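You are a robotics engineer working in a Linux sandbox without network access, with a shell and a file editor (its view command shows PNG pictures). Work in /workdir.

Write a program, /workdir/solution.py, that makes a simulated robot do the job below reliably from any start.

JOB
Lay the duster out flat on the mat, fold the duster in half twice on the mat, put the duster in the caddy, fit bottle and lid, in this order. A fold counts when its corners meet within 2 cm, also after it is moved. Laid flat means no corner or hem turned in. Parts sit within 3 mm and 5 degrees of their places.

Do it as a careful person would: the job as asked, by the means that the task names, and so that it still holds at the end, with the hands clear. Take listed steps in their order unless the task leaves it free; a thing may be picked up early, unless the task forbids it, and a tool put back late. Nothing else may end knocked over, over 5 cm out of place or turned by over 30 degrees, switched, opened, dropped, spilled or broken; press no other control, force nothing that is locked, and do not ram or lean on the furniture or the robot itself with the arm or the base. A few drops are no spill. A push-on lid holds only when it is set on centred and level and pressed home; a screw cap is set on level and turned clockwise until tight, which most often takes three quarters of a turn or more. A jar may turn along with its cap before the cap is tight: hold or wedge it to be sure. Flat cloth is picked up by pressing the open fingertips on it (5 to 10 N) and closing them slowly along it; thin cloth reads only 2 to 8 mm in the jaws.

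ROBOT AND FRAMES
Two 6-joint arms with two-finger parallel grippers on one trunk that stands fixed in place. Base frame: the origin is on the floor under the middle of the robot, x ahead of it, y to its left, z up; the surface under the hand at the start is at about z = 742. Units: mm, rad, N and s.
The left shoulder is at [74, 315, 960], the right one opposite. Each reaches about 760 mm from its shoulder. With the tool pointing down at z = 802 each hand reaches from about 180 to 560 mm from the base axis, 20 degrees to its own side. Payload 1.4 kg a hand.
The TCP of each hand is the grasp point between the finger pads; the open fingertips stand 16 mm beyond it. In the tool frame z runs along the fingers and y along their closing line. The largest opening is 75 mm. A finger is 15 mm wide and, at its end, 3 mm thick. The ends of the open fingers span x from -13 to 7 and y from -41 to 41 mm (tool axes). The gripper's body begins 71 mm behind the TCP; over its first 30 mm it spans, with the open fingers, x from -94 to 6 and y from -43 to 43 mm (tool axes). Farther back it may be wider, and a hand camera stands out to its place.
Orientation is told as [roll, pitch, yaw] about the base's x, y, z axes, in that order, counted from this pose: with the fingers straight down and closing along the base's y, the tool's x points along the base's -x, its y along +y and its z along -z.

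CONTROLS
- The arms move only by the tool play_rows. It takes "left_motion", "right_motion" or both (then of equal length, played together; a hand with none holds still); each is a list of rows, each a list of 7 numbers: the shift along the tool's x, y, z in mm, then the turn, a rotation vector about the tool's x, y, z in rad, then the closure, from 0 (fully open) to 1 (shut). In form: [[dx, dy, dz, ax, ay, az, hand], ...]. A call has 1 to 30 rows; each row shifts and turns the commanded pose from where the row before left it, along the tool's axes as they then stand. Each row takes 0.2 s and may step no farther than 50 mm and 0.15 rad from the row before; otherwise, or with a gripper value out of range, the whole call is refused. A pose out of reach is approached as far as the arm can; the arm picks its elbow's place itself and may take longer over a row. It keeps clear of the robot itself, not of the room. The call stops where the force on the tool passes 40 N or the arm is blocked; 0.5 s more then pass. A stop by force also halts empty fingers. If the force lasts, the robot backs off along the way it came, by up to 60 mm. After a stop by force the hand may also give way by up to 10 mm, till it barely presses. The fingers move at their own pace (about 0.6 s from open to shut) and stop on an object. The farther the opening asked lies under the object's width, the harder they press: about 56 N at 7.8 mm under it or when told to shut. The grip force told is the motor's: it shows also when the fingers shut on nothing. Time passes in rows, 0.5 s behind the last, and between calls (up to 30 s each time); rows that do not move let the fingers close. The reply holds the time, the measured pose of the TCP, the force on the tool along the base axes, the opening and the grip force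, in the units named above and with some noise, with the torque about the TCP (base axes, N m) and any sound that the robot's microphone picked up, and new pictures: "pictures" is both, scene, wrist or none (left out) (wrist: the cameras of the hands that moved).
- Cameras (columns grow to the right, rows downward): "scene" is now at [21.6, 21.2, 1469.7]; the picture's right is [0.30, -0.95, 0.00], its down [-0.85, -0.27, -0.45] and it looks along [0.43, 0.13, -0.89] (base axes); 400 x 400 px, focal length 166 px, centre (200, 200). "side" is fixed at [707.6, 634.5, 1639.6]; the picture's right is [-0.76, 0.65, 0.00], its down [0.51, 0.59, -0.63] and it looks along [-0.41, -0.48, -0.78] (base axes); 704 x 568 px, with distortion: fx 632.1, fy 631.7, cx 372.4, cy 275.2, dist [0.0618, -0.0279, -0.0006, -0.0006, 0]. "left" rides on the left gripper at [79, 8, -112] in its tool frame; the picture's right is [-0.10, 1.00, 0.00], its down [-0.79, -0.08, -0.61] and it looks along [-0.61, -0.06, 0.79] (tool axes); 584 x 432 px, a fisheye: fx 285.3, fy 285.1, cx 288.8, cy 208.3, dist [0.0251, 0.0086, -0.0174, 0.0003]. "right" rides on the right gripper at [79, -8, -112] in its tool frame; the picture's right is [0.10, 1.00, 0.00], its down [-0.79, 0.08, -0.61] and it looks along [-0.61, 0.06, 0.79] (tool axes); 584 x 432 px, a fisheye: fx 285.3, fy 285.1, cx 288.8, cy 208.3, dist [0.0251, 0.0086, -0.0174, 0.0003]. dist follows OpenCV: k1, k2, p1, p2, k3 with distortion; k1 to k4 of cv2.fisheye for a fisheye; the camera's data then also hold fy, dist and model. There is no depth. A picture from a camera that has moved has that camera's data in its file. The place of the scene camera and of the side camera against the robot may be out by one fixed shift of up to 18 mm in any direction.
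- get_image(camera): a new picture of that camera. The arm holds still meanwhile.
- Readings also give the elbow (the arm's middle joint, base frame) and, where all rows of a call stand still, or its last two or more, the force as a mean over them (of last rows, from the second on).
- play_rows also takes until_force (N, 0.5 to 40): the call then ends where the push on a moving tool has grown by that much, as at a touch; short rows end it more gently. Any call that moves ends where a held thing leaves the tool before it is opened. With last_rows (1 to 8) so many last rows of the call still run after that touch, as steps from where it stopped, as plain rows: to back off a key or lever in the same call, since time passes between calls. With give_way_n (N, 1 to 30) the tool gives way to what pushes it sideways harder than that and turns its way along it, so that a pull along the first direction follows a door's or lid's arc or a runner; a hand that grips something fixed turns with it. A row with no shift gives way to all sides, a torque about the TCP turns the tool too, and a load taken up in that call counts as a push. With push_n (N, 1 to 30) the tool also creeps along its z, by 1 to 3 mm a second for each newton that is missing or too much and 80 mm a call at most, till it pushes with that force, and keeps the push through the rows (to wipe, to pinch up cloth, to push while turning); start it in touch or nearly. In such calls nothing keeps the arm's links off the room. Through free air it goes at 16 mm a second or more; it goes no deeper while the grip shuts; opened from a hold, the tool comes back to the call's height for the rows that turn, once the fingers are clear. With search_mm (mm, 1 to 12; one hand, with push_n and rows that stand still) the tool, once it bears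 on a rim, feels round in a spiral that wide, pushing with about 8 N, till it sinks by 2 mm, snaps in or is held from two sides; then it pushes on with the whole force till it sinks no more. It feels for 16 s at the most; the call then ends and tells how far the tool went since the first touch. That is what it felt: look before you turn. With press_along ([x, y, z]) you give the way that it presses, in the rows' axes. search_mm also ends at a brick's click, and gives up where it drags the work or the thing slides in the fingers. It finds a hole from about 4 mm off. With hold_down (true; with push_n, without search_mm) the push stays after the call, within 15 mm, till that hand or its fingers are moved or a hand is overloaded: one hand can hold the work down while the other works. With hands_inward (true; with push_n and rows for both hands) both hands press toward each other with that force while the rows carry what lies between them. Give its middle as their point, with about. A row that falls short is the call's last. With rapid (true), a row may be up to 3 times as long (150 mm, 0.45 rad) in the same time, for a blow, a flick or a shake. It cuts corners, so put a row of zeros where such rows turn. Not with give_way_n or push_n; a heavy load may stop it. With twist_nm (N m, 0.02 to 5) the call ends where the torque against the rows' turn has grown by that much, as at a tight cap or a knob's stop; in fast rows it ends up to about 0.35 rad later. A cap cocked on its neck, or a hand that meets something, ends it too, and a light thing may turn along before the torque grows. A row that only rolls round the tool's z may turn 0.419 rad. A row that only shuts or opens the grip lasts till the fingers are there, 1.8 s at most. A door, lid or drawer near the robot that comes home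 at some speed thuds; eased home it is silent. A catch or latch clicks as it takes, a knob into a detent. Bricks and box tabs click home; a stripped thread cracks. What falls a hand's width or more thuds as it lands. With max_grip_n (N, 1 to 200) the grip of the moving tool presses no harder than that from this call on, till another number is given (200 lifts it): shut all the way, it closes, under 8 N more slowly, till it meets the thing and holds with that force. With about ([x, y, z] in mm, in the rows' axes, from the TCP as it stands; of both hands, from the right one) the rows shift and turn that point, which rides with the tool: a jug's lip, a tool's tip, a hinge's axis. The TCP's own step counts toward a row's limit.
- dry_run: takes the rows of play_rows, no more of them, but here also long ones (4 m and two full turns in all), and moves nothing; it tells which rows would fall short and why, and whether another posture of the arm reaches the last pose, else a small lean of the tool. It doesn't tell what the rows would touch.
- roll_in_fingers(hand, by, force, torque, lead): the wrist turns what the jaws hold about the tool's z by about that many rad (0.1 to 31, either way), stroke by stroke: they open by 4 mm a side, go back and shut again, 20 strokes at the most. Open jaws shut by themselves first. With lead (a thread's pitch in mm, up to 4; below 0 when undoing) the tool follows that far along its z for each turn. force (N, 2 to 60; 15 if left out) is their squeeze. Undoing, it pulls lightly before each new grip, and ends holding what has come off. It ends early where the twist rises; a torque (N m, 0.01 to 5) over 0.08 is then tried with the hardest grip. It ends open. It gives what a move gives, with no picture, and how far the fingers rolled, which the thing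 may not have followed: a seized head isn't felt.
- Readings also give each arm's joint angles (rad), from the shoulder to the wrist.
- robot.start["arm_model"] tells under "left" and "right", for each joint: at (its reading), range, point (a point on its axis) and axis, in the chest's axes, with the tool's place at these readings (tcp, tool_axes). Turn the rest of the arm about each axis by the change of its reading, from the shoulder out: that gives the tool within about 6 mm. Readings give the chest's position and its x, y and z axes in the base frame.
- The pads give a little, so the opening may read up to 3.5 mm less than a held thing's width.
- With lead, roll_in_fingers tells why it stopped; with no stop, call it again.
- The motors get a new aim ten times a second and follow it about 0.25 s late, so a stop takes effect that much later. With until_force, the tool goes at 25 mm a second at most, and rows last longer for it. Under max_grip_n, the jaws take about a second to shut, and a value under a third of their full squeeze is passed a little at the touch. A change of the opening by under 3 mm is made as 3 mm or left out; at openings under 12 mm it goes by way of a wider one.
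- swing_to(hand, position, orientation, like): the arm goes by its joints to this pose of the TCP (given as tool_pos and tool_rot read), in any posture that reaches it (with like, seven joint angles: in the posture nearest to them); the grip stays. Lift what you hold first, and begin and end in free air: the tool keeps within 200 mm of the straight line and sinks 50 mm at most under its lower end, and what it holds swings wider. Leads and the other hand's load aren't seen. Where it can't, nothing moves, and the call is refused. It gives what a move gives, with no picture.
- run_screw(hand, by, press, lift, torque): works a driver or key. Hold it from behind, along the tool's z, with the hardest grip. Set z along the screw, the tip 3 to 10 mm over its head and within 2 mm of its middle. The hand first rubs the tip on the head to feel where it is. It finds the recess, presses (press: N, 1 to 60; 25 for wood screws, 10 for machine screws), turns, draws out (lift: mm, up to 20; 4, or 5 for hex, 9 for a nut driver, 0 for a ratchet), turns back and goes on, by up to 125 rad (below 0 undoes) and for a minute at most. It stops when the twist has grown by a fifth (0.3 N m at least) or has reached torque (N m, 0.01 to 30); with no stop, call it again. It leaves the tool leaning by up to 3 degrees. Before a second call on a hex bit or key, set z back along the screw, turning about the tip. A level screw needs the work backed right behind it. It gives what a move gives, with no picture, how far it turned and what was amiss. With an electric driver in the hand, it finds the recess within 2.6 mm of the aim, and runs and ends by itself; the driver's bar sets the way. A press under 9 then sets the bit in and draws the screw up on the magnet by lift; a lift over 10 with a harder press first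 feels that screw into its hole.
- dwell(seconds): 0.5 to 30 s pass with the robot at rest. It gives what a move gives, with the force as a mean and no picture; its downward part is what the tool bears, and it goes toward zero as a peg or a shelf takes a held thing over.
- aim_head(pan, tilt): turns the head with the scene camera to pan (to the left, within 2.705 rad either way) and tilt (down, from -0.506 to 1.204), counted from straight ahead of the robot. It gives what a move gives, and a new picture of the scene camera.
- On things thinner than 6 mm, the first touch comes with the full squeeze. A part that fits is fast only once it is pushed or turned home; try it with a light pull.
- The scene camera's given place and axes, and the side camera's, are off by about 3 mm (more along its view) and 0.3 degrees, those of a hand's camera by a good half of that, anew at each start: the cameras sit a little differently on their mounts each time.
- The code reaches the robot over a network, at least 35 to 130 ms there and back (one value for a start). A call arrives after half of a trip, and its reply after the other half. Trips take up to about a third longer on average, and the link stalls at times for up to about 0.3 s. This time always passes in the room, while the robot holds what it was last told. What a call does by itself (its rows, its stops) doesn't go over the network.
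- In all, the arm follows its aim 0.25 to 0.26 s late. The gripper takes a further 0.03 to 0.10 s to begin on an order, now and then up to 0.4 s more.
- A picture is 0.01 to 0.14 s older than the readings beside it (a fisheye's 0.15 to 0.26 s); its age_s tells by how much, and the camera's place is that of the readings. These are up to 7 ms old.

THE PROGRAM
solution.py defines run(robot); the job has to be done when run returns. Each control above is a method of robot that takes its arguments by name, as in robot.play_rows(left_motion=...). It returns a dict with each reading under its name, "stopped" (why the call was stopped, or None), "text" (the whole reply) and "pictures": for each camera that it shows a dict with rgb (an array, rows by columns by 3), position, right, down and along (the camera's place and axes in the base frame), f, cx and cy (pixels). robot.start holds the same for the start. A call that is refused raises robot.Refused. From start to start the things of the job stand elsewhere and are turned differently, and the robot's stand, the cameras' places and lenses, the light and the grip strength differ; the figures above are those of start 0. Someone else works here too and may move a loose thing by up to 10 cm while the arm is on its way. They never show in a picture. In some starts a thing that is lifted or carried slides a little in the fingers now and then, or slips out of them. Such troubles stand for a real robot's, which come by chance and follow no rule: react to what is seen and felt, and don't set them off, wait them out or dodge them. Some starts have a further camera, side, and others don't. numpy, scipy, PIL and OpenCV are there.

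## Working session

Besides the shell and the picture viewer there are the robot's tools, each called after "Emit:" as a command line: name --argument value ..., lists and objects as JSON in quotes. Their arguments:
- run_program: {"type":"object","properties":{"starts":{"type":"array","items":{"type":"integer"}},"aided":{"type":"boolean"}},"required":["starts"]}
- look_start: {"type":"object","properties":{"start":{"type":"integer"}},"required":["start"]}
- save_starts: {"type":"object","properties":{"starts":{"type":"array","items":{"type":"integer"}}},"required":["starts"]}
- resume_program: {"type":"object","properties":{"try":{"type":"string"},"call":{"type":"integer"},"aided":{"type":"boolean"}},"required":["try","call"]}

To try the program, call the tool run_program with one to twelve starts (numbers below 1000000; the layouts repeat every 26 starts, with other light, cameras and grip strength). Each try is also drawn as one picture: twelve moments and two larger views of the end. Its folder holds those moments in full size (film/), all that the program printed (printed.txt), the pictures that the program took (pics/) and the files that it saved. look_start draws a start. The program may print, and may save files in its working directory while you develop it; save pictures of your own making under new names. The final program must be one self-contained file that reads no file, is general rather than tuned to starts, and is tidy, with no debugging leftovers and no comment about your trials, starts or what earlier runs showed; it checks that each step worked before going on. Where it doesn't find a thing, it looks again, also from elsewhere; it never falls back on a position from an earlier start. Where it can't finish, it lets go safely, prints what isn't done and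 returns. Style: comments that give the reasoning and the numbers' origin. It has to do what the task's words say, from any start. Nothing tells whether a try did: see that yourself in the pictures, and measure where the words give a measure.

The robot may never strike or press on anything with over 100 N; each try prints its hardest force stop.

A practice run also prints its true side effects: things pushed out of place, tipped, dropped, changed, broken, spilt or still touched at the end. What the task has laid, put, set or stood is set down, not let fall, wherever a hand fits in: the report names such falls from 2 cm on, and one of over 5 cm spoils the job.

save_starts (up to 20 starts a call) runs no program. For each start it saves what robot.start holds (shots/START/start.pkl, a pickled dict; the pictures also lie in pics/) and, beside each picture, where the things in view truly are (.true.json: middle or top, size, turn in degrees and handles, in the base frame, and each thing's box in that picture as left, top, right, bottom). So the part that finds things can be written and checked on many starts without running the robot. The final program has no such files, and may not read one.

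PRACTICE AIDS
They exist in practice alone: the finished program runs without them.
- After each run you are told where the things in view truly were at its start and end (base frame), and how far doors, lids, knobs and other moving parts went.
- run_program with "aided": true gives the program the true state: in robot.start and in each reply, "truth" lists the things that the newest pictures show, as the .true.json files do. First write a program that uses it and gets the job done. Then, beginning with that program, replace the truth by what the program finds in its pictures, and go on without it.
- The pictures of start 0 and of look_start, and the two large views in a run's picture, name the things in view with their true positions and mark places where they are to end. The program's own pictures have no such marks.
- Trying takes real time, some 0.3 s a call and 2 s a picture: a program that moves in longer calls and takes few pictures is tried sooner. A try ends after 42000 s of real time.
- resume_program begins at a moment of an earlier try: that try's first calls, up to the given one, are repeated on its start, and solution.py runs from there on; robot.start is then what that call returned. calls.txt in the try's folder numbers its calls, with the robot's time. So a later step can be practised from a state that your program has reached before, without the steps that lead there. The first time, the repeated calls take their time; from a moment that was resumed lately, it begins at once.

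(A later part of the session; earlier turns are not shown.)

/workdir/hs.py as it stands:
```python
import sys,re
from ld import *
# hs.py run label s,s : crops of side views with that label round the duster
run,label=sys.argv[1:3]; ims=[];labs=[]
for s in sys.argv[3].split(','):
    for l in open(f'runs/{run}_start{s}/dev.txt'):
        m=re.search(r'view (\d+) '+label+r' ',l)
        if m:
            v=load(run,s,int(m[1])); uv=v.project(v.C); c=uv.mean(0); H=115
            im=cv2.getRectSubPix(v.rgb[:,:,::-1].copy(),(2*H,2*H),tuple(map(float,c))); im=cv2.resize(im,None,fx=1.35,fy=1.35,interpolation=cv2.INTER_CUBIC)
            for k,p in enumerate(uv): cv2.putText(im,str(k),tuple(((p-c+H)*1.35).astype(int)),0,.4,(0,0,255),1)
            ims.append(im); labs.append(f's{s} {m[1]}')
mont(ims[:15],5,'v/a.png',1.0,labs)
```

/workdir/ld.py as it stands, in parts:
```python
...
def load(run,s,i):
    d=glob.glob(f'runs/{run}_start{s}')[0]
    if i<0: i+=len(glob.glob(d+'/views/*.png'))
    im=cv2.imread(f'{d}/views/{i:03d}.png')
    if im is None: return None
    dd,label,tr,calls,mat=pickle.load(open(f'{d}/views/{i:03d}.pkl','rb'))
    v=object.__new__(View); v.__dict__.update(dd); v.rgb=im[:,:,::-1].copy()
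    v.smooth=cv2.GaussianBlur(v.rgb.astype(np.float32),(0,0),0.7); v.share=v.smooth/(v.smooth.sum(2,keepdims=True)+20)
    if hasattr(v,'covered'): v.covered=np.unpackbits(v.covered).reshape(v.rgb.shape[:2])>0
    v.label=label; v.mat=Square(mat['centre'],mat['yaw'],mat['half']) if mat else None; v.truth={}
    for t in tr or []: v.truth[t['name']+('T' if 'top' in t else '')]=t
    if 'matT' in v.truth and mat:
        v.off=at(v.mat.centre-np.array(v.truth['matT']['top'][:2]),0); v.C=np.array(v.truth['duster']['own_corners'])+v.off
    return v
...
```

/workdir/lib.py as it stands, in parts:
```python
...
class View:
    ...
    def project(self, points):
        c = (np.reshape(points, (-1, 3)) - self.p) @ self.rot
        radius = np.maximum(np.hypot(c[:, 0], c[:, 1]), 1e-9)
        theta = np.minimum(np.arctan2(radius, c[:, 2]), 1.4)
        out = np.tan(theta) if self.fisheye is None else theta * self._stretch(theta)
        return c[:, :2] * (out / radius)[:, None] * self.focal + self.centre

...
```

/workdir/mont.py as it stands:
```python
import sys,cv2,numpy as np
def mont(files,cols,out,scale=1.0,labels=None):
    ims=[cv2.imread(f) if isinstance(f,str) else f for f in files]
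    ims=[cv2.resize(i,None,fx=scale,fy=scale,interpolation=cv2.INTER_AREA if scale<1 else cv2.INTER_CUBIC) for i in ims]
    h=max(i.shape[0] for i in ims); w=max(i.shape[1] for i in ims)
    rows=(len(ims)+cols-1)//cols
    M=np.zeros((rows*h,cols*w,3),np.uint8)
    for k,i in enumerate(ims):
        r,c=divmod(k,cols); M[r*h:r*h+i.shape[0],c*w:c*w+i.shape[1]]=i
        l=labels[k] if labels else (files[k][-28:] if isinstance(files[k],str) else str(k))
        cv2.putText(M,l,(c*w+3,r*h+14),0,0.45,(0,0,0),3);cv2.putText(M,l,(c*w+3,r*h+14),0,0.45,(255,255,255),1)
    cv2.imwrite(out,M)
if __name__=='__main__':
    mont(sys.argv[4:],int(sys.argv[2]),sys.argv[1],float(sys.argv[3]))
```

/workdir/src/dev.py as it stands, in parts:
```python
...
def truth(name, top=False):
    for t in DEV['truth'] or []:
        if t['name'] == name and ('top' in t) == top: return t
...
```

View /workdir/v/a.png

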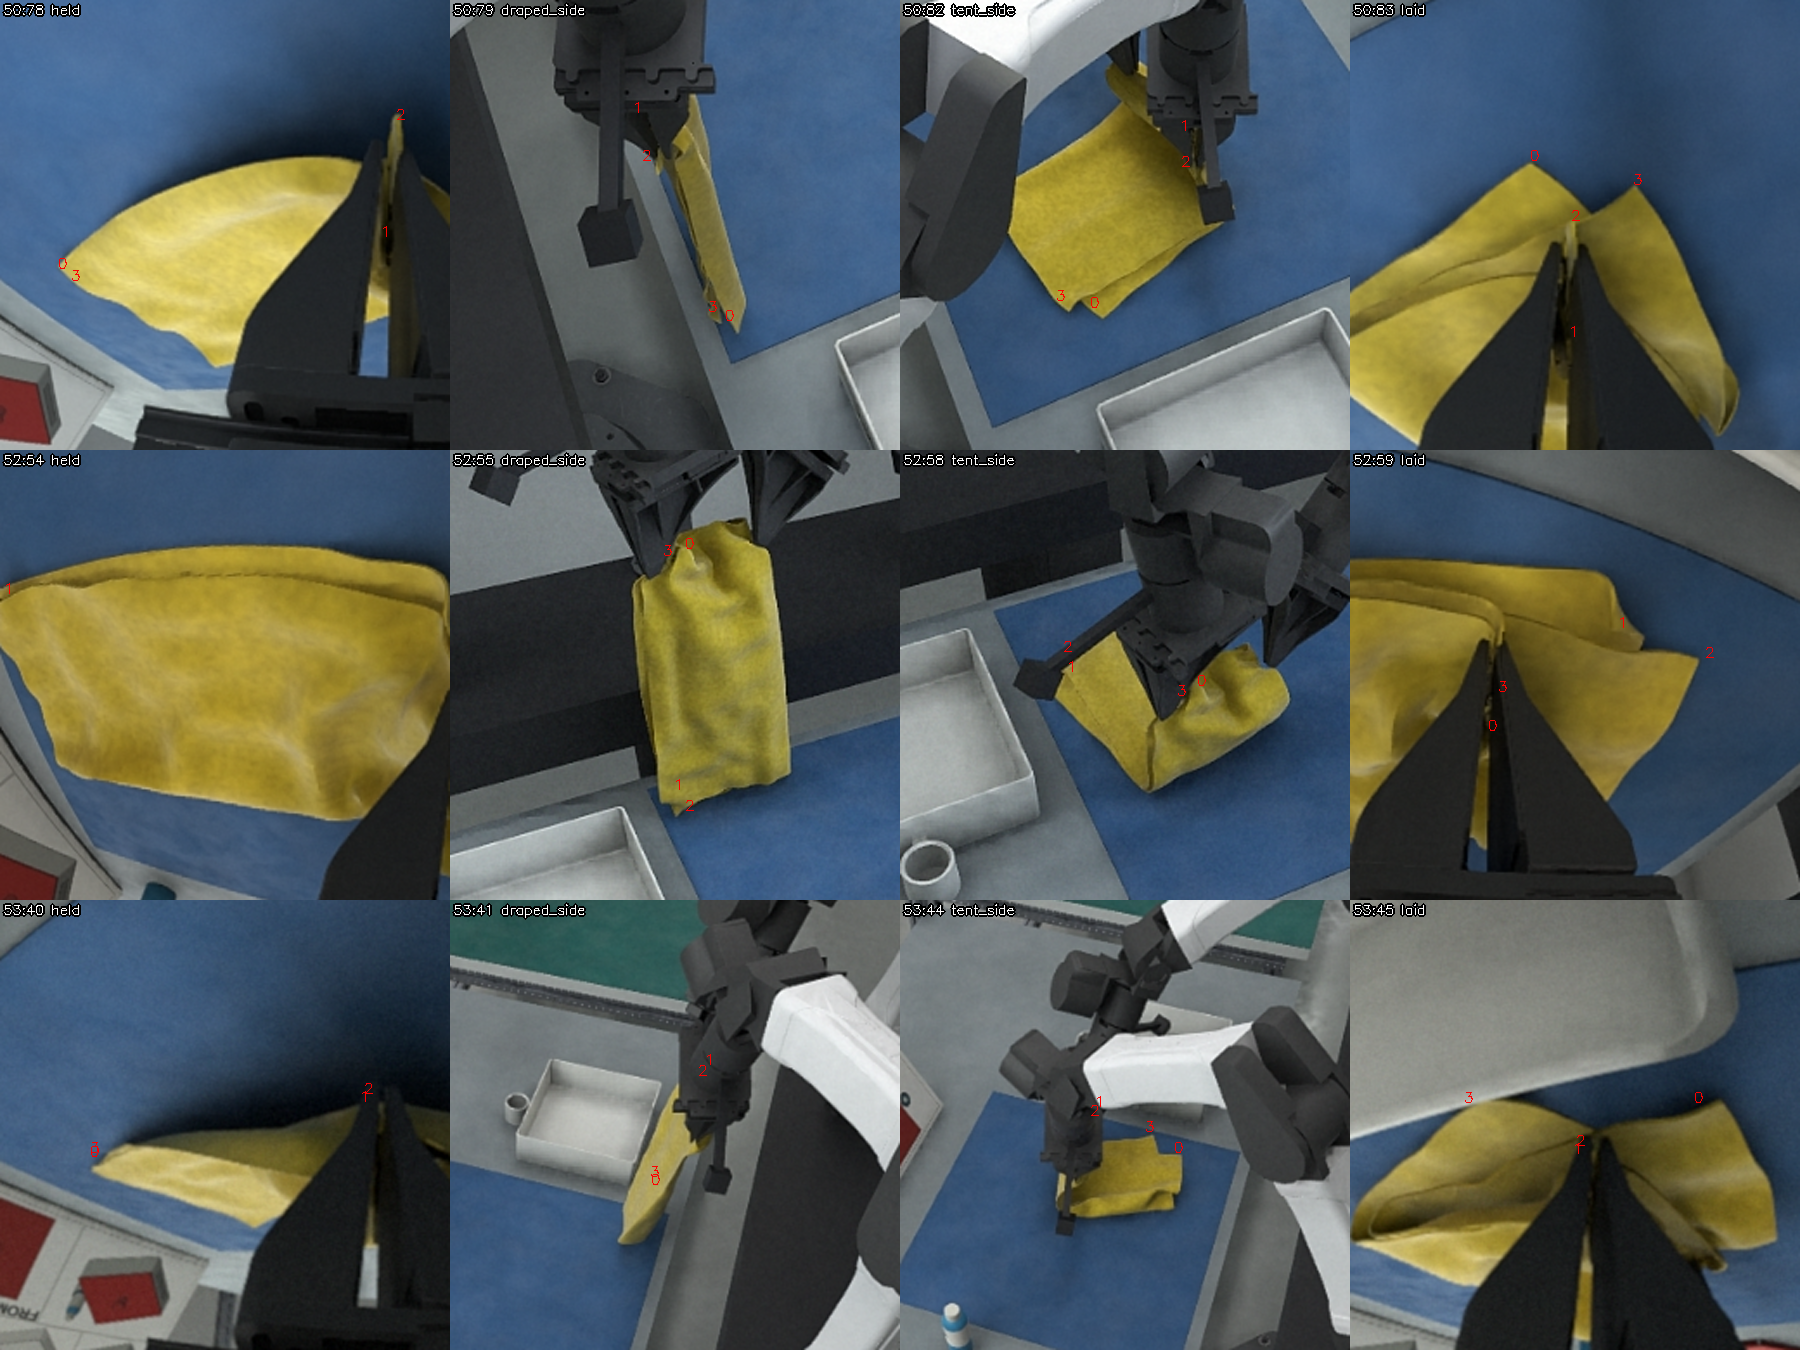

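```bash
cd /workdir && cat > hw.py <<'E'
import sys
from ld import *
# hw.py run s:i ... : middle of hand pictures (round the jaws)
run=sys.argv[1]; ims=[];labs=[]
for a in sys.argv[2:]:
    s,i=a.split(':'); v=load(run,s,int(i))
    if v is None: continue
    uv=v.project(np.array(v.truth['duster']['own_corners'])); im=cv2.resize(v.rgb[40:340,120:460,::-1],None,fx=1.1,fy=1.1,interpolation=cv2.INTER_CUBIC)
    for j,p in enumerate(uv): cv2.putText(im,str(j),tuple(int(np.clip(x,-99,999)) for x in (p-(120,40))*1.1),0,.5,(0,0,255),1)
    ims.append(im); labs.append(a+' '+v.label)
mont(ims,4,'v/a.png',1.0,labs)
E
python3 hw.py 015 51:33 55:41 61:40 52:54 50:33 50:34 50:35 50:36 50:39 50:40 50:88 50:90
```

```text
(no output)
```

View /workdir/v/a.png

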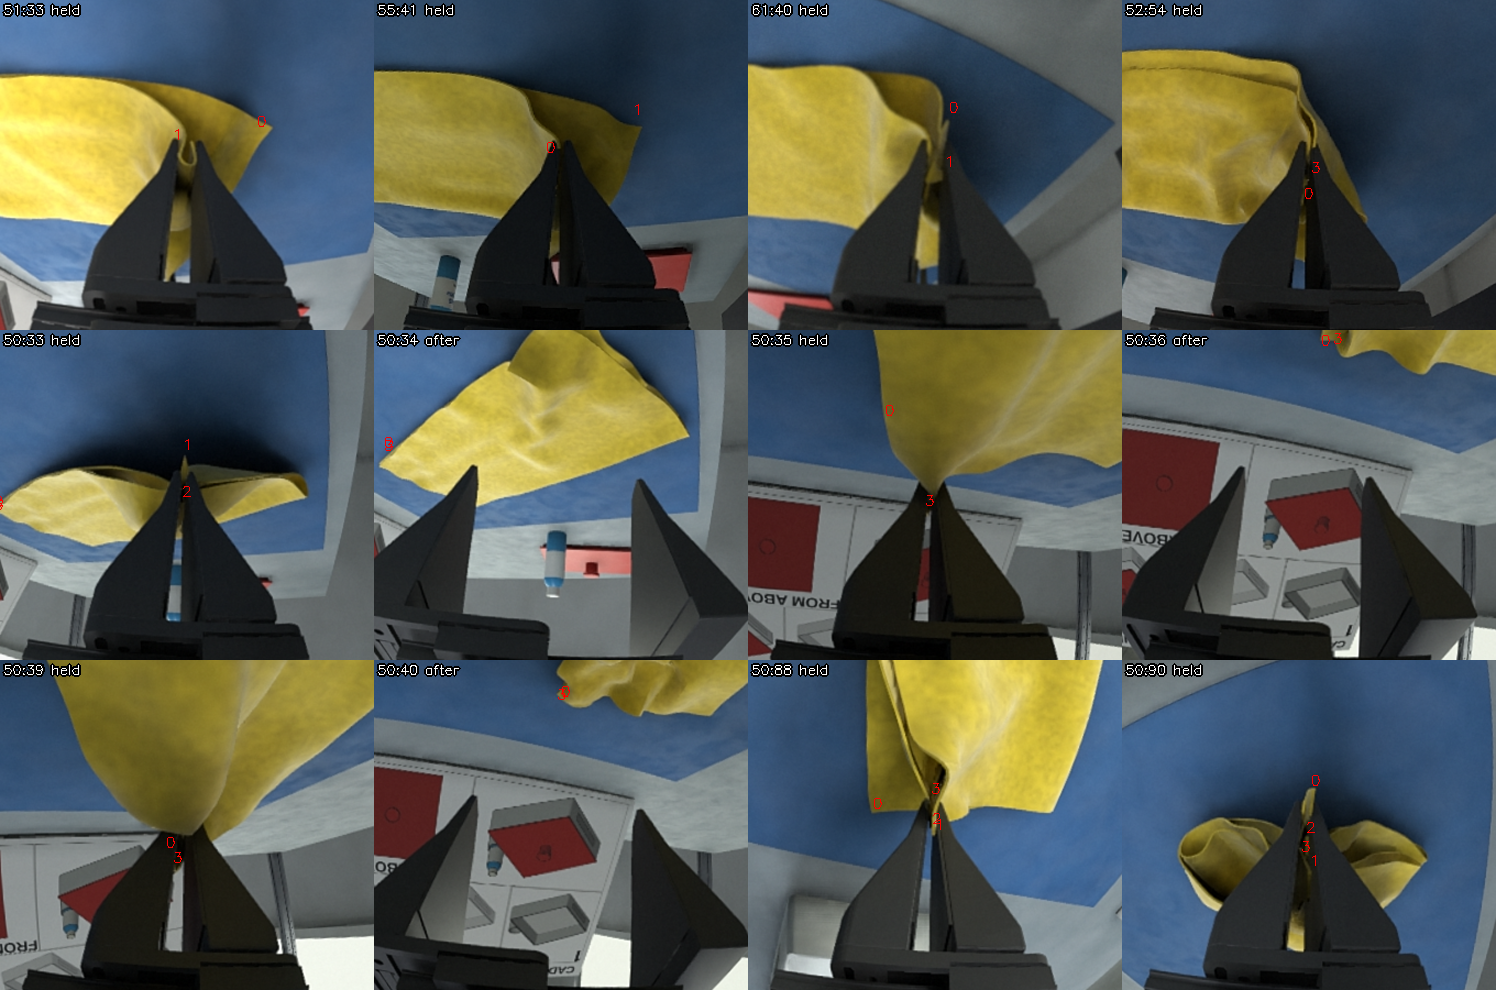

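```bash
cd /workdir && for s in $(seq 38 49); do echo -n "$s: "; grep -h "view .* \(tent\|carried\|inside\)\|TENT" runs/014_start$s/dev.txt | awk '{if($3=="TENT") printf "[%s %s %s %s] ",$4,$5,$6,$7; else printf "%s:%s ", $4,$5}'; echo; done; python3 hs.py 014 tent_side 38,39,40,41,42,43,44,45,46,47,48,49
```

```text
38: 
39: 
40: 52:tent 53:tent_side [70 30 4 56] 55:tent 56:tent_side 57:tent 58:tent_side [85 30 4 64] 60:tent 61:tent_side 69:tent 70:tent_side 71:carried_side 72:carried_side 73:inside 74:inside_side 
41: 43:tent 44:tent_side [70 30 4 56] 46:tent 47:tent_side 
42: 56:tent 57:tent_side [70 30 4 56] 59:tent 60:tent_side 
43: 53:tent 54:tent_side [70 30 4 56] 56:tent 57:tent_side 
44: 47:tent 48:tent_side [70 30 4 56] 50:tent 51:tent_side 
45: 34:tent 35:tent_side [70 30 4 56] 37:tent 38:tent_side 
46: 54:tent 55:tent_side [70 30 4 56] 57:tent 58:tent_side 66:tent 67:tent_side 68:carried_side 69:carried_side 70:inside 71:inside_side 
47: 43:tent 44:tent_side [70 30 4 56] 46:tent 47:tent_side 48:tent 49:tent_side [85 30 4 64] 51:tent 52:tent_side 60:tent 61:tent_side 62:carried_side 63:carried_side 64:inside 65:inside_side 
48: 
49: 60:tent 61:tent_side [70 30 4 56] 63:tent 64:tent_side 
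```

View /workdir/v/a.png

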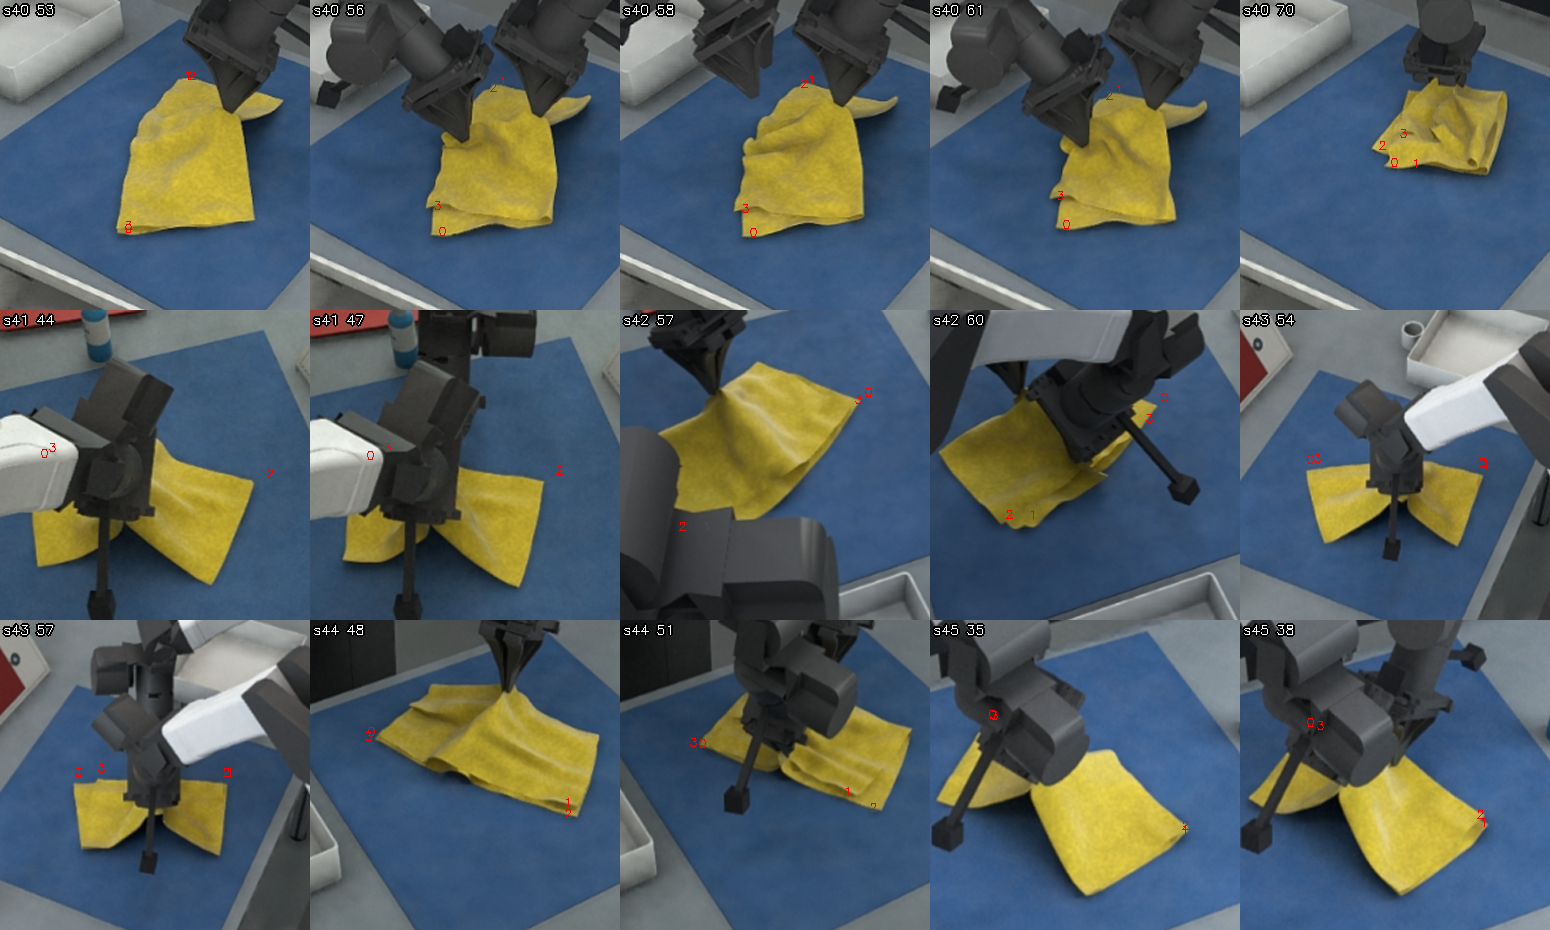

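```bash
cd /workdir && grep -h "STATE 1_" runs/014_start4[1-5]/dev.txt | head; for s in 41 43 44 45; do grep -h "FOLD" runs/014_start$s/dev.txt | head -1 | cut -c1-200; done; for s in 50 51; do grep -h "FOLD\|STATE" runs/015_start$s/dev.txt | head -2 | cut -c1-200; done; sed -n 1,200p src/p06_cloth_sight.py
```

```text
[170 374s] STATE 1_170
[250 541s] STATE 1_250
[223 507s] STATE 1_223
[198 432s] STATE 1_198
[122 255s] STATE 1_122
[170 374s] FOLD size [146.1 296.5] at [460.   94.3] yaw -2.00 stray -4.01 2.97 spread 0.50 gaps [297.6   5.7 290.9  14.7 301.5 287. ] top 753.00 open 0.52
[223 507s] FOLD size [146.1 296.4] at [444.3  90.1] yaw 1.99 stray -3.93 5.73 spread 0.50 gaps [299.1   4.7 294.6   3.7 297.6 296.1] top 755.00 open 0.52
[198 432s] FOLD size [139.5 296. ] at [440.   -4.8] yaw 2.17 stray -5.68 5.82 spread 0.48 gaps [296.8   9.4 297.8   9.  298.5 296.2] top 756.00 open 0.50
[122 255s] FOLD size [143.4 297.5] at [391.1 -55.5] yaw -1.05 stray -3.26 1.67 spread 0.49 gaps [297.2   7.7 294.3   4.7 298.  293.5] top 758.00 open 0.52
[147 312s] FOLD size [143.9 295. ] at [447.   62.3] yaw 1.89 stray -3.21 1.89 spread 0.49 gaps [296.6   4.9 297.9   3.3 299.2 295.4] top 750.00 open 0.52
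[147 312s] STATE 1_147
[128 276s] FOLD size [143.6 297. ] at [404.6   6.1] yaw 1.17 stray -4.14 5.38 spread 0.49 gaps [  4.6 296.9   5.  295.6 297.5 295.1] top 754.00 open 0.51
[128 276s] STATE 1_128


# ----------------------------------------------------------------------------
# Seeing the duster
# ----------------------------------------------------------------------------

DUSTER = 295.0          # its side, as it measures when flat
CLOTH_Z = MAT_Z + 2     # where its hems lie


def borders(mask, origin):
    """The outer border of each part of a map: anticlockwise, a point to each mm."""
    contours, _ = cv2.findContours(mask.astype(np.uint8), cv2.RETR_EXTERNAL, cv2.CHAIN_APPROX_NONE)
    for contour in sorted(contours, key=cv2.contourArea, reverse=True):
        if cv2.contourArea(contour) < 300:
            break
        points = ndimage.gaussian_filter1d(contour[:, 0, ::-1] + origin, 1.0, axis=0, mode="wrap")
        if np.sum(cross2(points, np.roll(points, -1, axis=0))) < 0:
            points = points[::-1]
        points = np.vstack([points, points[:1]])
        way = np.r_[0, np.cumsum(np.linalg.norm(np.diff(points, axis=0), axis=1))]
        yield np.c_[tuple(np.interp(np.arange(0, way[-1]), way, points[:, k]) for k in (0, 1))]


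class Spot:
    """A point of the duster's outline, the way out of the cloth there, and where it was seen from.

    A `raised` one, such as a fold's edge, is placed only roughly by a single picture."""

    def __init__(self, tip, out, eye=None, raised=False):
        self.tip, self.out, self.eye, self.raised = at(tip, CLOTH_Z), out, eye, raised


class Corner(Spot):
    """A point that juts out of the duster's outline."""

    def __init__(self, border, index, eye):
        steps, ways, feet, self.runs, self.hems = np.arange(1, 200), [], [], [], []
        for side in (1, -1):
            edge = border[(index + side * steps) % len(border)]
            foot, way = edge[4:24].mean(0), unit(edge[14:24].mean(0) - edge[4:14].mean(0))
            straight = (np.abs(cross2(way, edge - foot)) < 2 + 0.08 * steps) & ((edge - foot) @ way > 0.9 * steps - 20)
            self.runs.append(int(np.argmin(np.r_[straight, False])))
            self.hems.append(edge)
            ways.append(way)
            feet.append(foot)
        self.ways = ways    # along its two hems; the cloth is on the first one's left and the second one's right
        self.angle = float(np.arccos(np.clip(ways[0] @ ways[1], -1, 1)))
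        super().__init__(border[index], unit([ways[0][1] - ways[1][1], ways[1][0] - ways[0][0]] - ways[0] - ways[1]), eye)
        self.apex = feet[0] + ways[0] * cross2(feet[1] - feet[0], ways[1]) / max(cross2(ways[0], ways[1]), 0.1)
        self.blunt = norm(self.apex - border[index])
        self.creases = 0.0

    def hem_spot(self, hem, distance):
        edge = self.hems[hem]
        way = unit(edge[distance + 20] - edge[distance - 20])
        return Spot(edge[distance], left_of(way) * (1 if hem else -1), self.eye)

    def rate(self):
        """0 to 1: how much it looks like a true corner that lies free.

        Those are square, sharp, smooth, and their hems run straight for a while.
        A fold that meets a hem looks much the same, but shows a crease or a round tip."""
        square = 0.25 + 0.75 * min(ramp(self.angle, 2.3, 1.75), 0.5 + 0.5 * ramp(self.angle, 0.8, 1.25))
        sharp = 0.3 + 0.7 * ramp(self.blunt * np.sin(self.angle / 2), 5.5, 2.5)
        free = 0.25 + 0.45 * ramp(min(self.runs), 20, 60) + 0.3 * ramp(max(self.runs), 40, 130)
        self.quality = square * sharp * free * (0.45 + 0.55 * ramp(self.creases, 0.05, 0.02))


class Sighting:
    """The duster in one picture, as a map of the mat's plane with 1 mm to a cell."""

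    def __init__(self, view, centre, half):
        cells = np.arange(-half, half + 1.0)
        grid = np.stack(np.meshgrid(centre[0] + cells, centre[1] + cells, [CLOTH_Z], indexing="ij"), -1)[:, :, 0]
        uv = view.project(grid).reshape(len(cells), len(cells), 2).astype(np.float32)

        def mapped(image):
            return cv2.remap(image.astype(np.float32), uv, None, cv2.INTER_LINEAR)

        self.origin, inside = grid[0, 0, :2], view.inside(uv)
        self.cloth = inside & (mapped(view.yellowness()) > 0.11)
        self.hidden = ~inside | (mapped(view.covered & ~view.yellow() & ~view.blue()) > 0.5)
        self.hidden &= ndimage.binary_dilation(ndimage.binary_erosion(self.hidden, iterations=3), iterations=4)
        self.blind = ndimage.binary_dilation(self.hidden, iterations=4)
        self.cloth = ndimage.binary_fill_holes(self.cloth)
        shade = cv2.GaussianBlur(np.log(mapped(view.smooth[..., :2].sum(2)) + 10), (0, 0), 1.5)
        slope = np.hypot(*np.gradient(shade))
        within = ndimage.binary_erosion(self.cloth, iterations=6)
        self.corners = []
        for border in borders(self.cloth, self.origin):
            ahead, behind = np.roll(border, -14, axis=0) - border, border - np.roll(border, 14, axis=0)
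            bend = np.arctan2(cross2(behind, ahead), np.sum(behind * ahead, axis=1))
            for index in np.flatnonzero((bend > 0.5) & (bend == ndimage.maximum_filter1d(bend, 25, mode="wrap"))):
                if self.blind[self.cell(border[(index + np.arange(-10, 11)) % len(border)])].any():
                    continue
                corner = Corner(border, index, view.p)
                near = within & (np.linalg.norm(grid - corner.tip, axis=2) < 42)
                corner.creases = float(np.percentile(slope[near], 95)) if near.any() else 1.0
                corner.rate()
                self.corners.append(corner)

    def cell(self, points):
        index = np.clip(np.round(np.asarray(points)[..., :2] - self.origin).astype(int), 0, len(self.cloth) - 1)
        return index[..., 0], index[..., 1]


def meeting(eyes, points):
    """Where the rays from the eyes through the points pass nearest to each other, and by how much they miss."""
    across = [np.eye(3) - np.outer(*[unit(p - eye)] * 2) for eye, p in zip(eyes, points)]
    spot = np.linalg.solve(sum(across) + 1e-9 * np.eye(3), sum(a @ eye for a, eye in zip(across, eyes)))
    return spot, 2 * max(norm(a @ (spot - eye)) for a, eye in zip(across, eyes))


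class Duster:
    """What one or two pictures tell of the duster: outline, area and corners."""

    def __init__(self, views, centre, half=MAT_HALF + 90):
        sightings = [Sighting(view, centre, half) for view in views]
        # A raised part hides some mat behind it, but another piece for each camera.
        mask = np.any([s.cloth for s in sightings], axis=0) & np.all([s.cloth | s.blind for s in sightings], axis=0)
        parts = blobs(mask, 2500)
        if not parts:
            raise Failed("the duster was not found")
        first, last, self.eye = sightings[0], sightings[-1], views[0].p
        self.border = next(borders(parts[0], first.origin))
        self.spread = parts[0].sum() / DUSTER**2
        self.centre = np.argwhere(parts[0]).mean(0) + first.origin
        self.unseen = int(np.sum(first.blind[first.cell(self.border)] & last.blind[last.cell(self.border)]))
        self.corners, left_over = [], sorted(last.corners if last is not first else [], key=lambda c: -c.quality)
        for corner in sorted(first.corners, key=lambda c: -c.quality):
            for twin in left_over:
                spot, miss = meeting((corner.eye, twin.eye), (corner.tip, twin.tip))
                if miss < 6 and MAT_Z - 10 < spot[2] < MAT_Z + 50 and corner.out @ twin.out > 0.7:
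                    left_over.remove(twin)
                    corner.tip, corner.out = spot, unit(corner.out + twin.out)
                    # What stands off the mat mostly has other layers under it.
                    corner.quality = (corner.quality + twin.quality) / 2 * (0.5 + 0.5 * ramp(spot[2], 775, 752))
                    break
            else:
                corner.quality *= 0.9 if last is first or last.blind[last.cell(corner.tip)] else 0.4
            self.corners.append(corner)
        for corner in left_over:
            corner.quality *= 0.9 if first.blind[first.cell(corner.tip)] else 0.4
        self.corners = [c for c in self.corners + left_over
                        if np.linalg.norm(self.border - c.tip[:2], axis=1).min() < 22]
        self.corners.sort(key=lambda c: -c.quality)

    def rectangle(self, way):
        """The rectangle that its outline follows best, with its first axis nearest to this direction."""
        centre, size, angle = cv2.minAreaRect(self.border.astype(np.float32))
        turns = int(np.round(wrap(heading(way) - np.radians(angle)) / (np.pi / 2)))
        first = np.r_[centre, np.radians(angle) + turns * np.pi / 2, np.roll(size, turns) / 2]
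        x = least_squares(lambda x: Square(x[:2], x[2], x[3:]).outside(self.border), first,
                          loss="soft_l1", f_scale=2, x_scale=[1, 1, 0.01, 1, 1]).x
        return Square(x[:2], x[2], x[3:])

    def tips(self, box):
        """The points of its outline that reach farthest toward the corners of this rectangle."""
        return np.array([self.border[np.argmax(self.border @ way)] for way in Square((0, 0), box.yaw, 1).corners()])

    def bulge(self, a, b):
        """How far the outline strays from the straight line between two of its points."""
        i, j = sorted(int(np.argmin(np.linalg.norm(self.border - p[:2], axis=1))) for p in (a, b))
        arcs = self.border[i:j + 1], np.vstack([self.border[j:], self.border[:i + 1]])
        return min(float(np.abs(cross2(unit((b - a)[:2]), arc - a[:2])).max()) for arc in arcs)
```

```bash
cd /workdir && sed -n 120,126p runs/014_start45/calls.txt | cut -c1-200; ls runs/014_start45/*.pkl; sed -n 1,60p src/p02_camera.py | grep -n "class Square" -A40 | head -60; grep -n "class Square" -A42 src/*.py | cut -d- -f3- | head -50
```

```text
120 254.7 s play_rows
121 254.8 s get_image
122 255.0 s get_image
123 258.6 s play_rows
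124 261.5 s play_rows
125 261.6 s get_image
126 263.6 s play_rows
runs/014_start45/state_0_101.pkl
runs/014_start45/state_1_122.pkl
src/p02_camera.py:128:class Square:
    """A level square, such as the mat or the caddy's rim; with two halves, a rectangle."""

    def __init__(self, centre, yaw, half):
        self.centre, self.yaw, self.half = np.array(centre[:2], float), float(yaw), np.array(half, float)
        self.axes = np.array([along(yaw), along(yaw + np.pi / 2)])

    def local(self, points):
        return (np.asarray(points)[..., :2] - self.centre) @ self.axes.T

    def place(self, local):
        return self.centre + np.asarray(local, float) @ self.axes

    def outside(self, points):
        """How far points lie outside the nearest side (below 0 inside)."""
        return (np.abs(self.local(points)) - self.half).max(-1)

    def distance(self, points):
        return np.linalg.norm(np.maximum(np.abs(self.local(points)) - self.half, 0), axis=-1)

    def nearest(self, point, margin):
        """The place nearest to the point that lies this far inside."""
        play = np.maximum(self.half - margin, 0)
        return self.place(np.clip(self.local(point), -play, play))

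    def room(self, points, way):
        """How far the foremost of these points is from the side that lies in this direction."""
        axis = np.argmax(np.abs(self.axes @ way))
        return float(self.half[axis] - (self.local(points)[:, axis] * np.sign(self.axes[axis] @ way)).max())

    def side_of(self, points):
        """0 to 3 for the side that each point lies at."""
        q = self.local(points)
        return np.where(np.abs(q[:, 0]) > np.abs(q[:, 1]), 2 * (q[:, 0] < 0), 1 + 2 * (q[:, 1] < 0))

    def corners(self):
        return self.place(self.half * np.array([[-1, -1], [1, -1], [1, 1], [-1, 1]]))


def mat_border(view):
    """Pixels where the blue mat meets the bare table, to a fraction of a pixel."""
    blue = cv2.morphologyEx(view.blue().astype(np.uint8), cv2.MORPH_OPEN, np.ones((3, 3)))
    parts = blobs(blue, 0.003 * blue.size)
```

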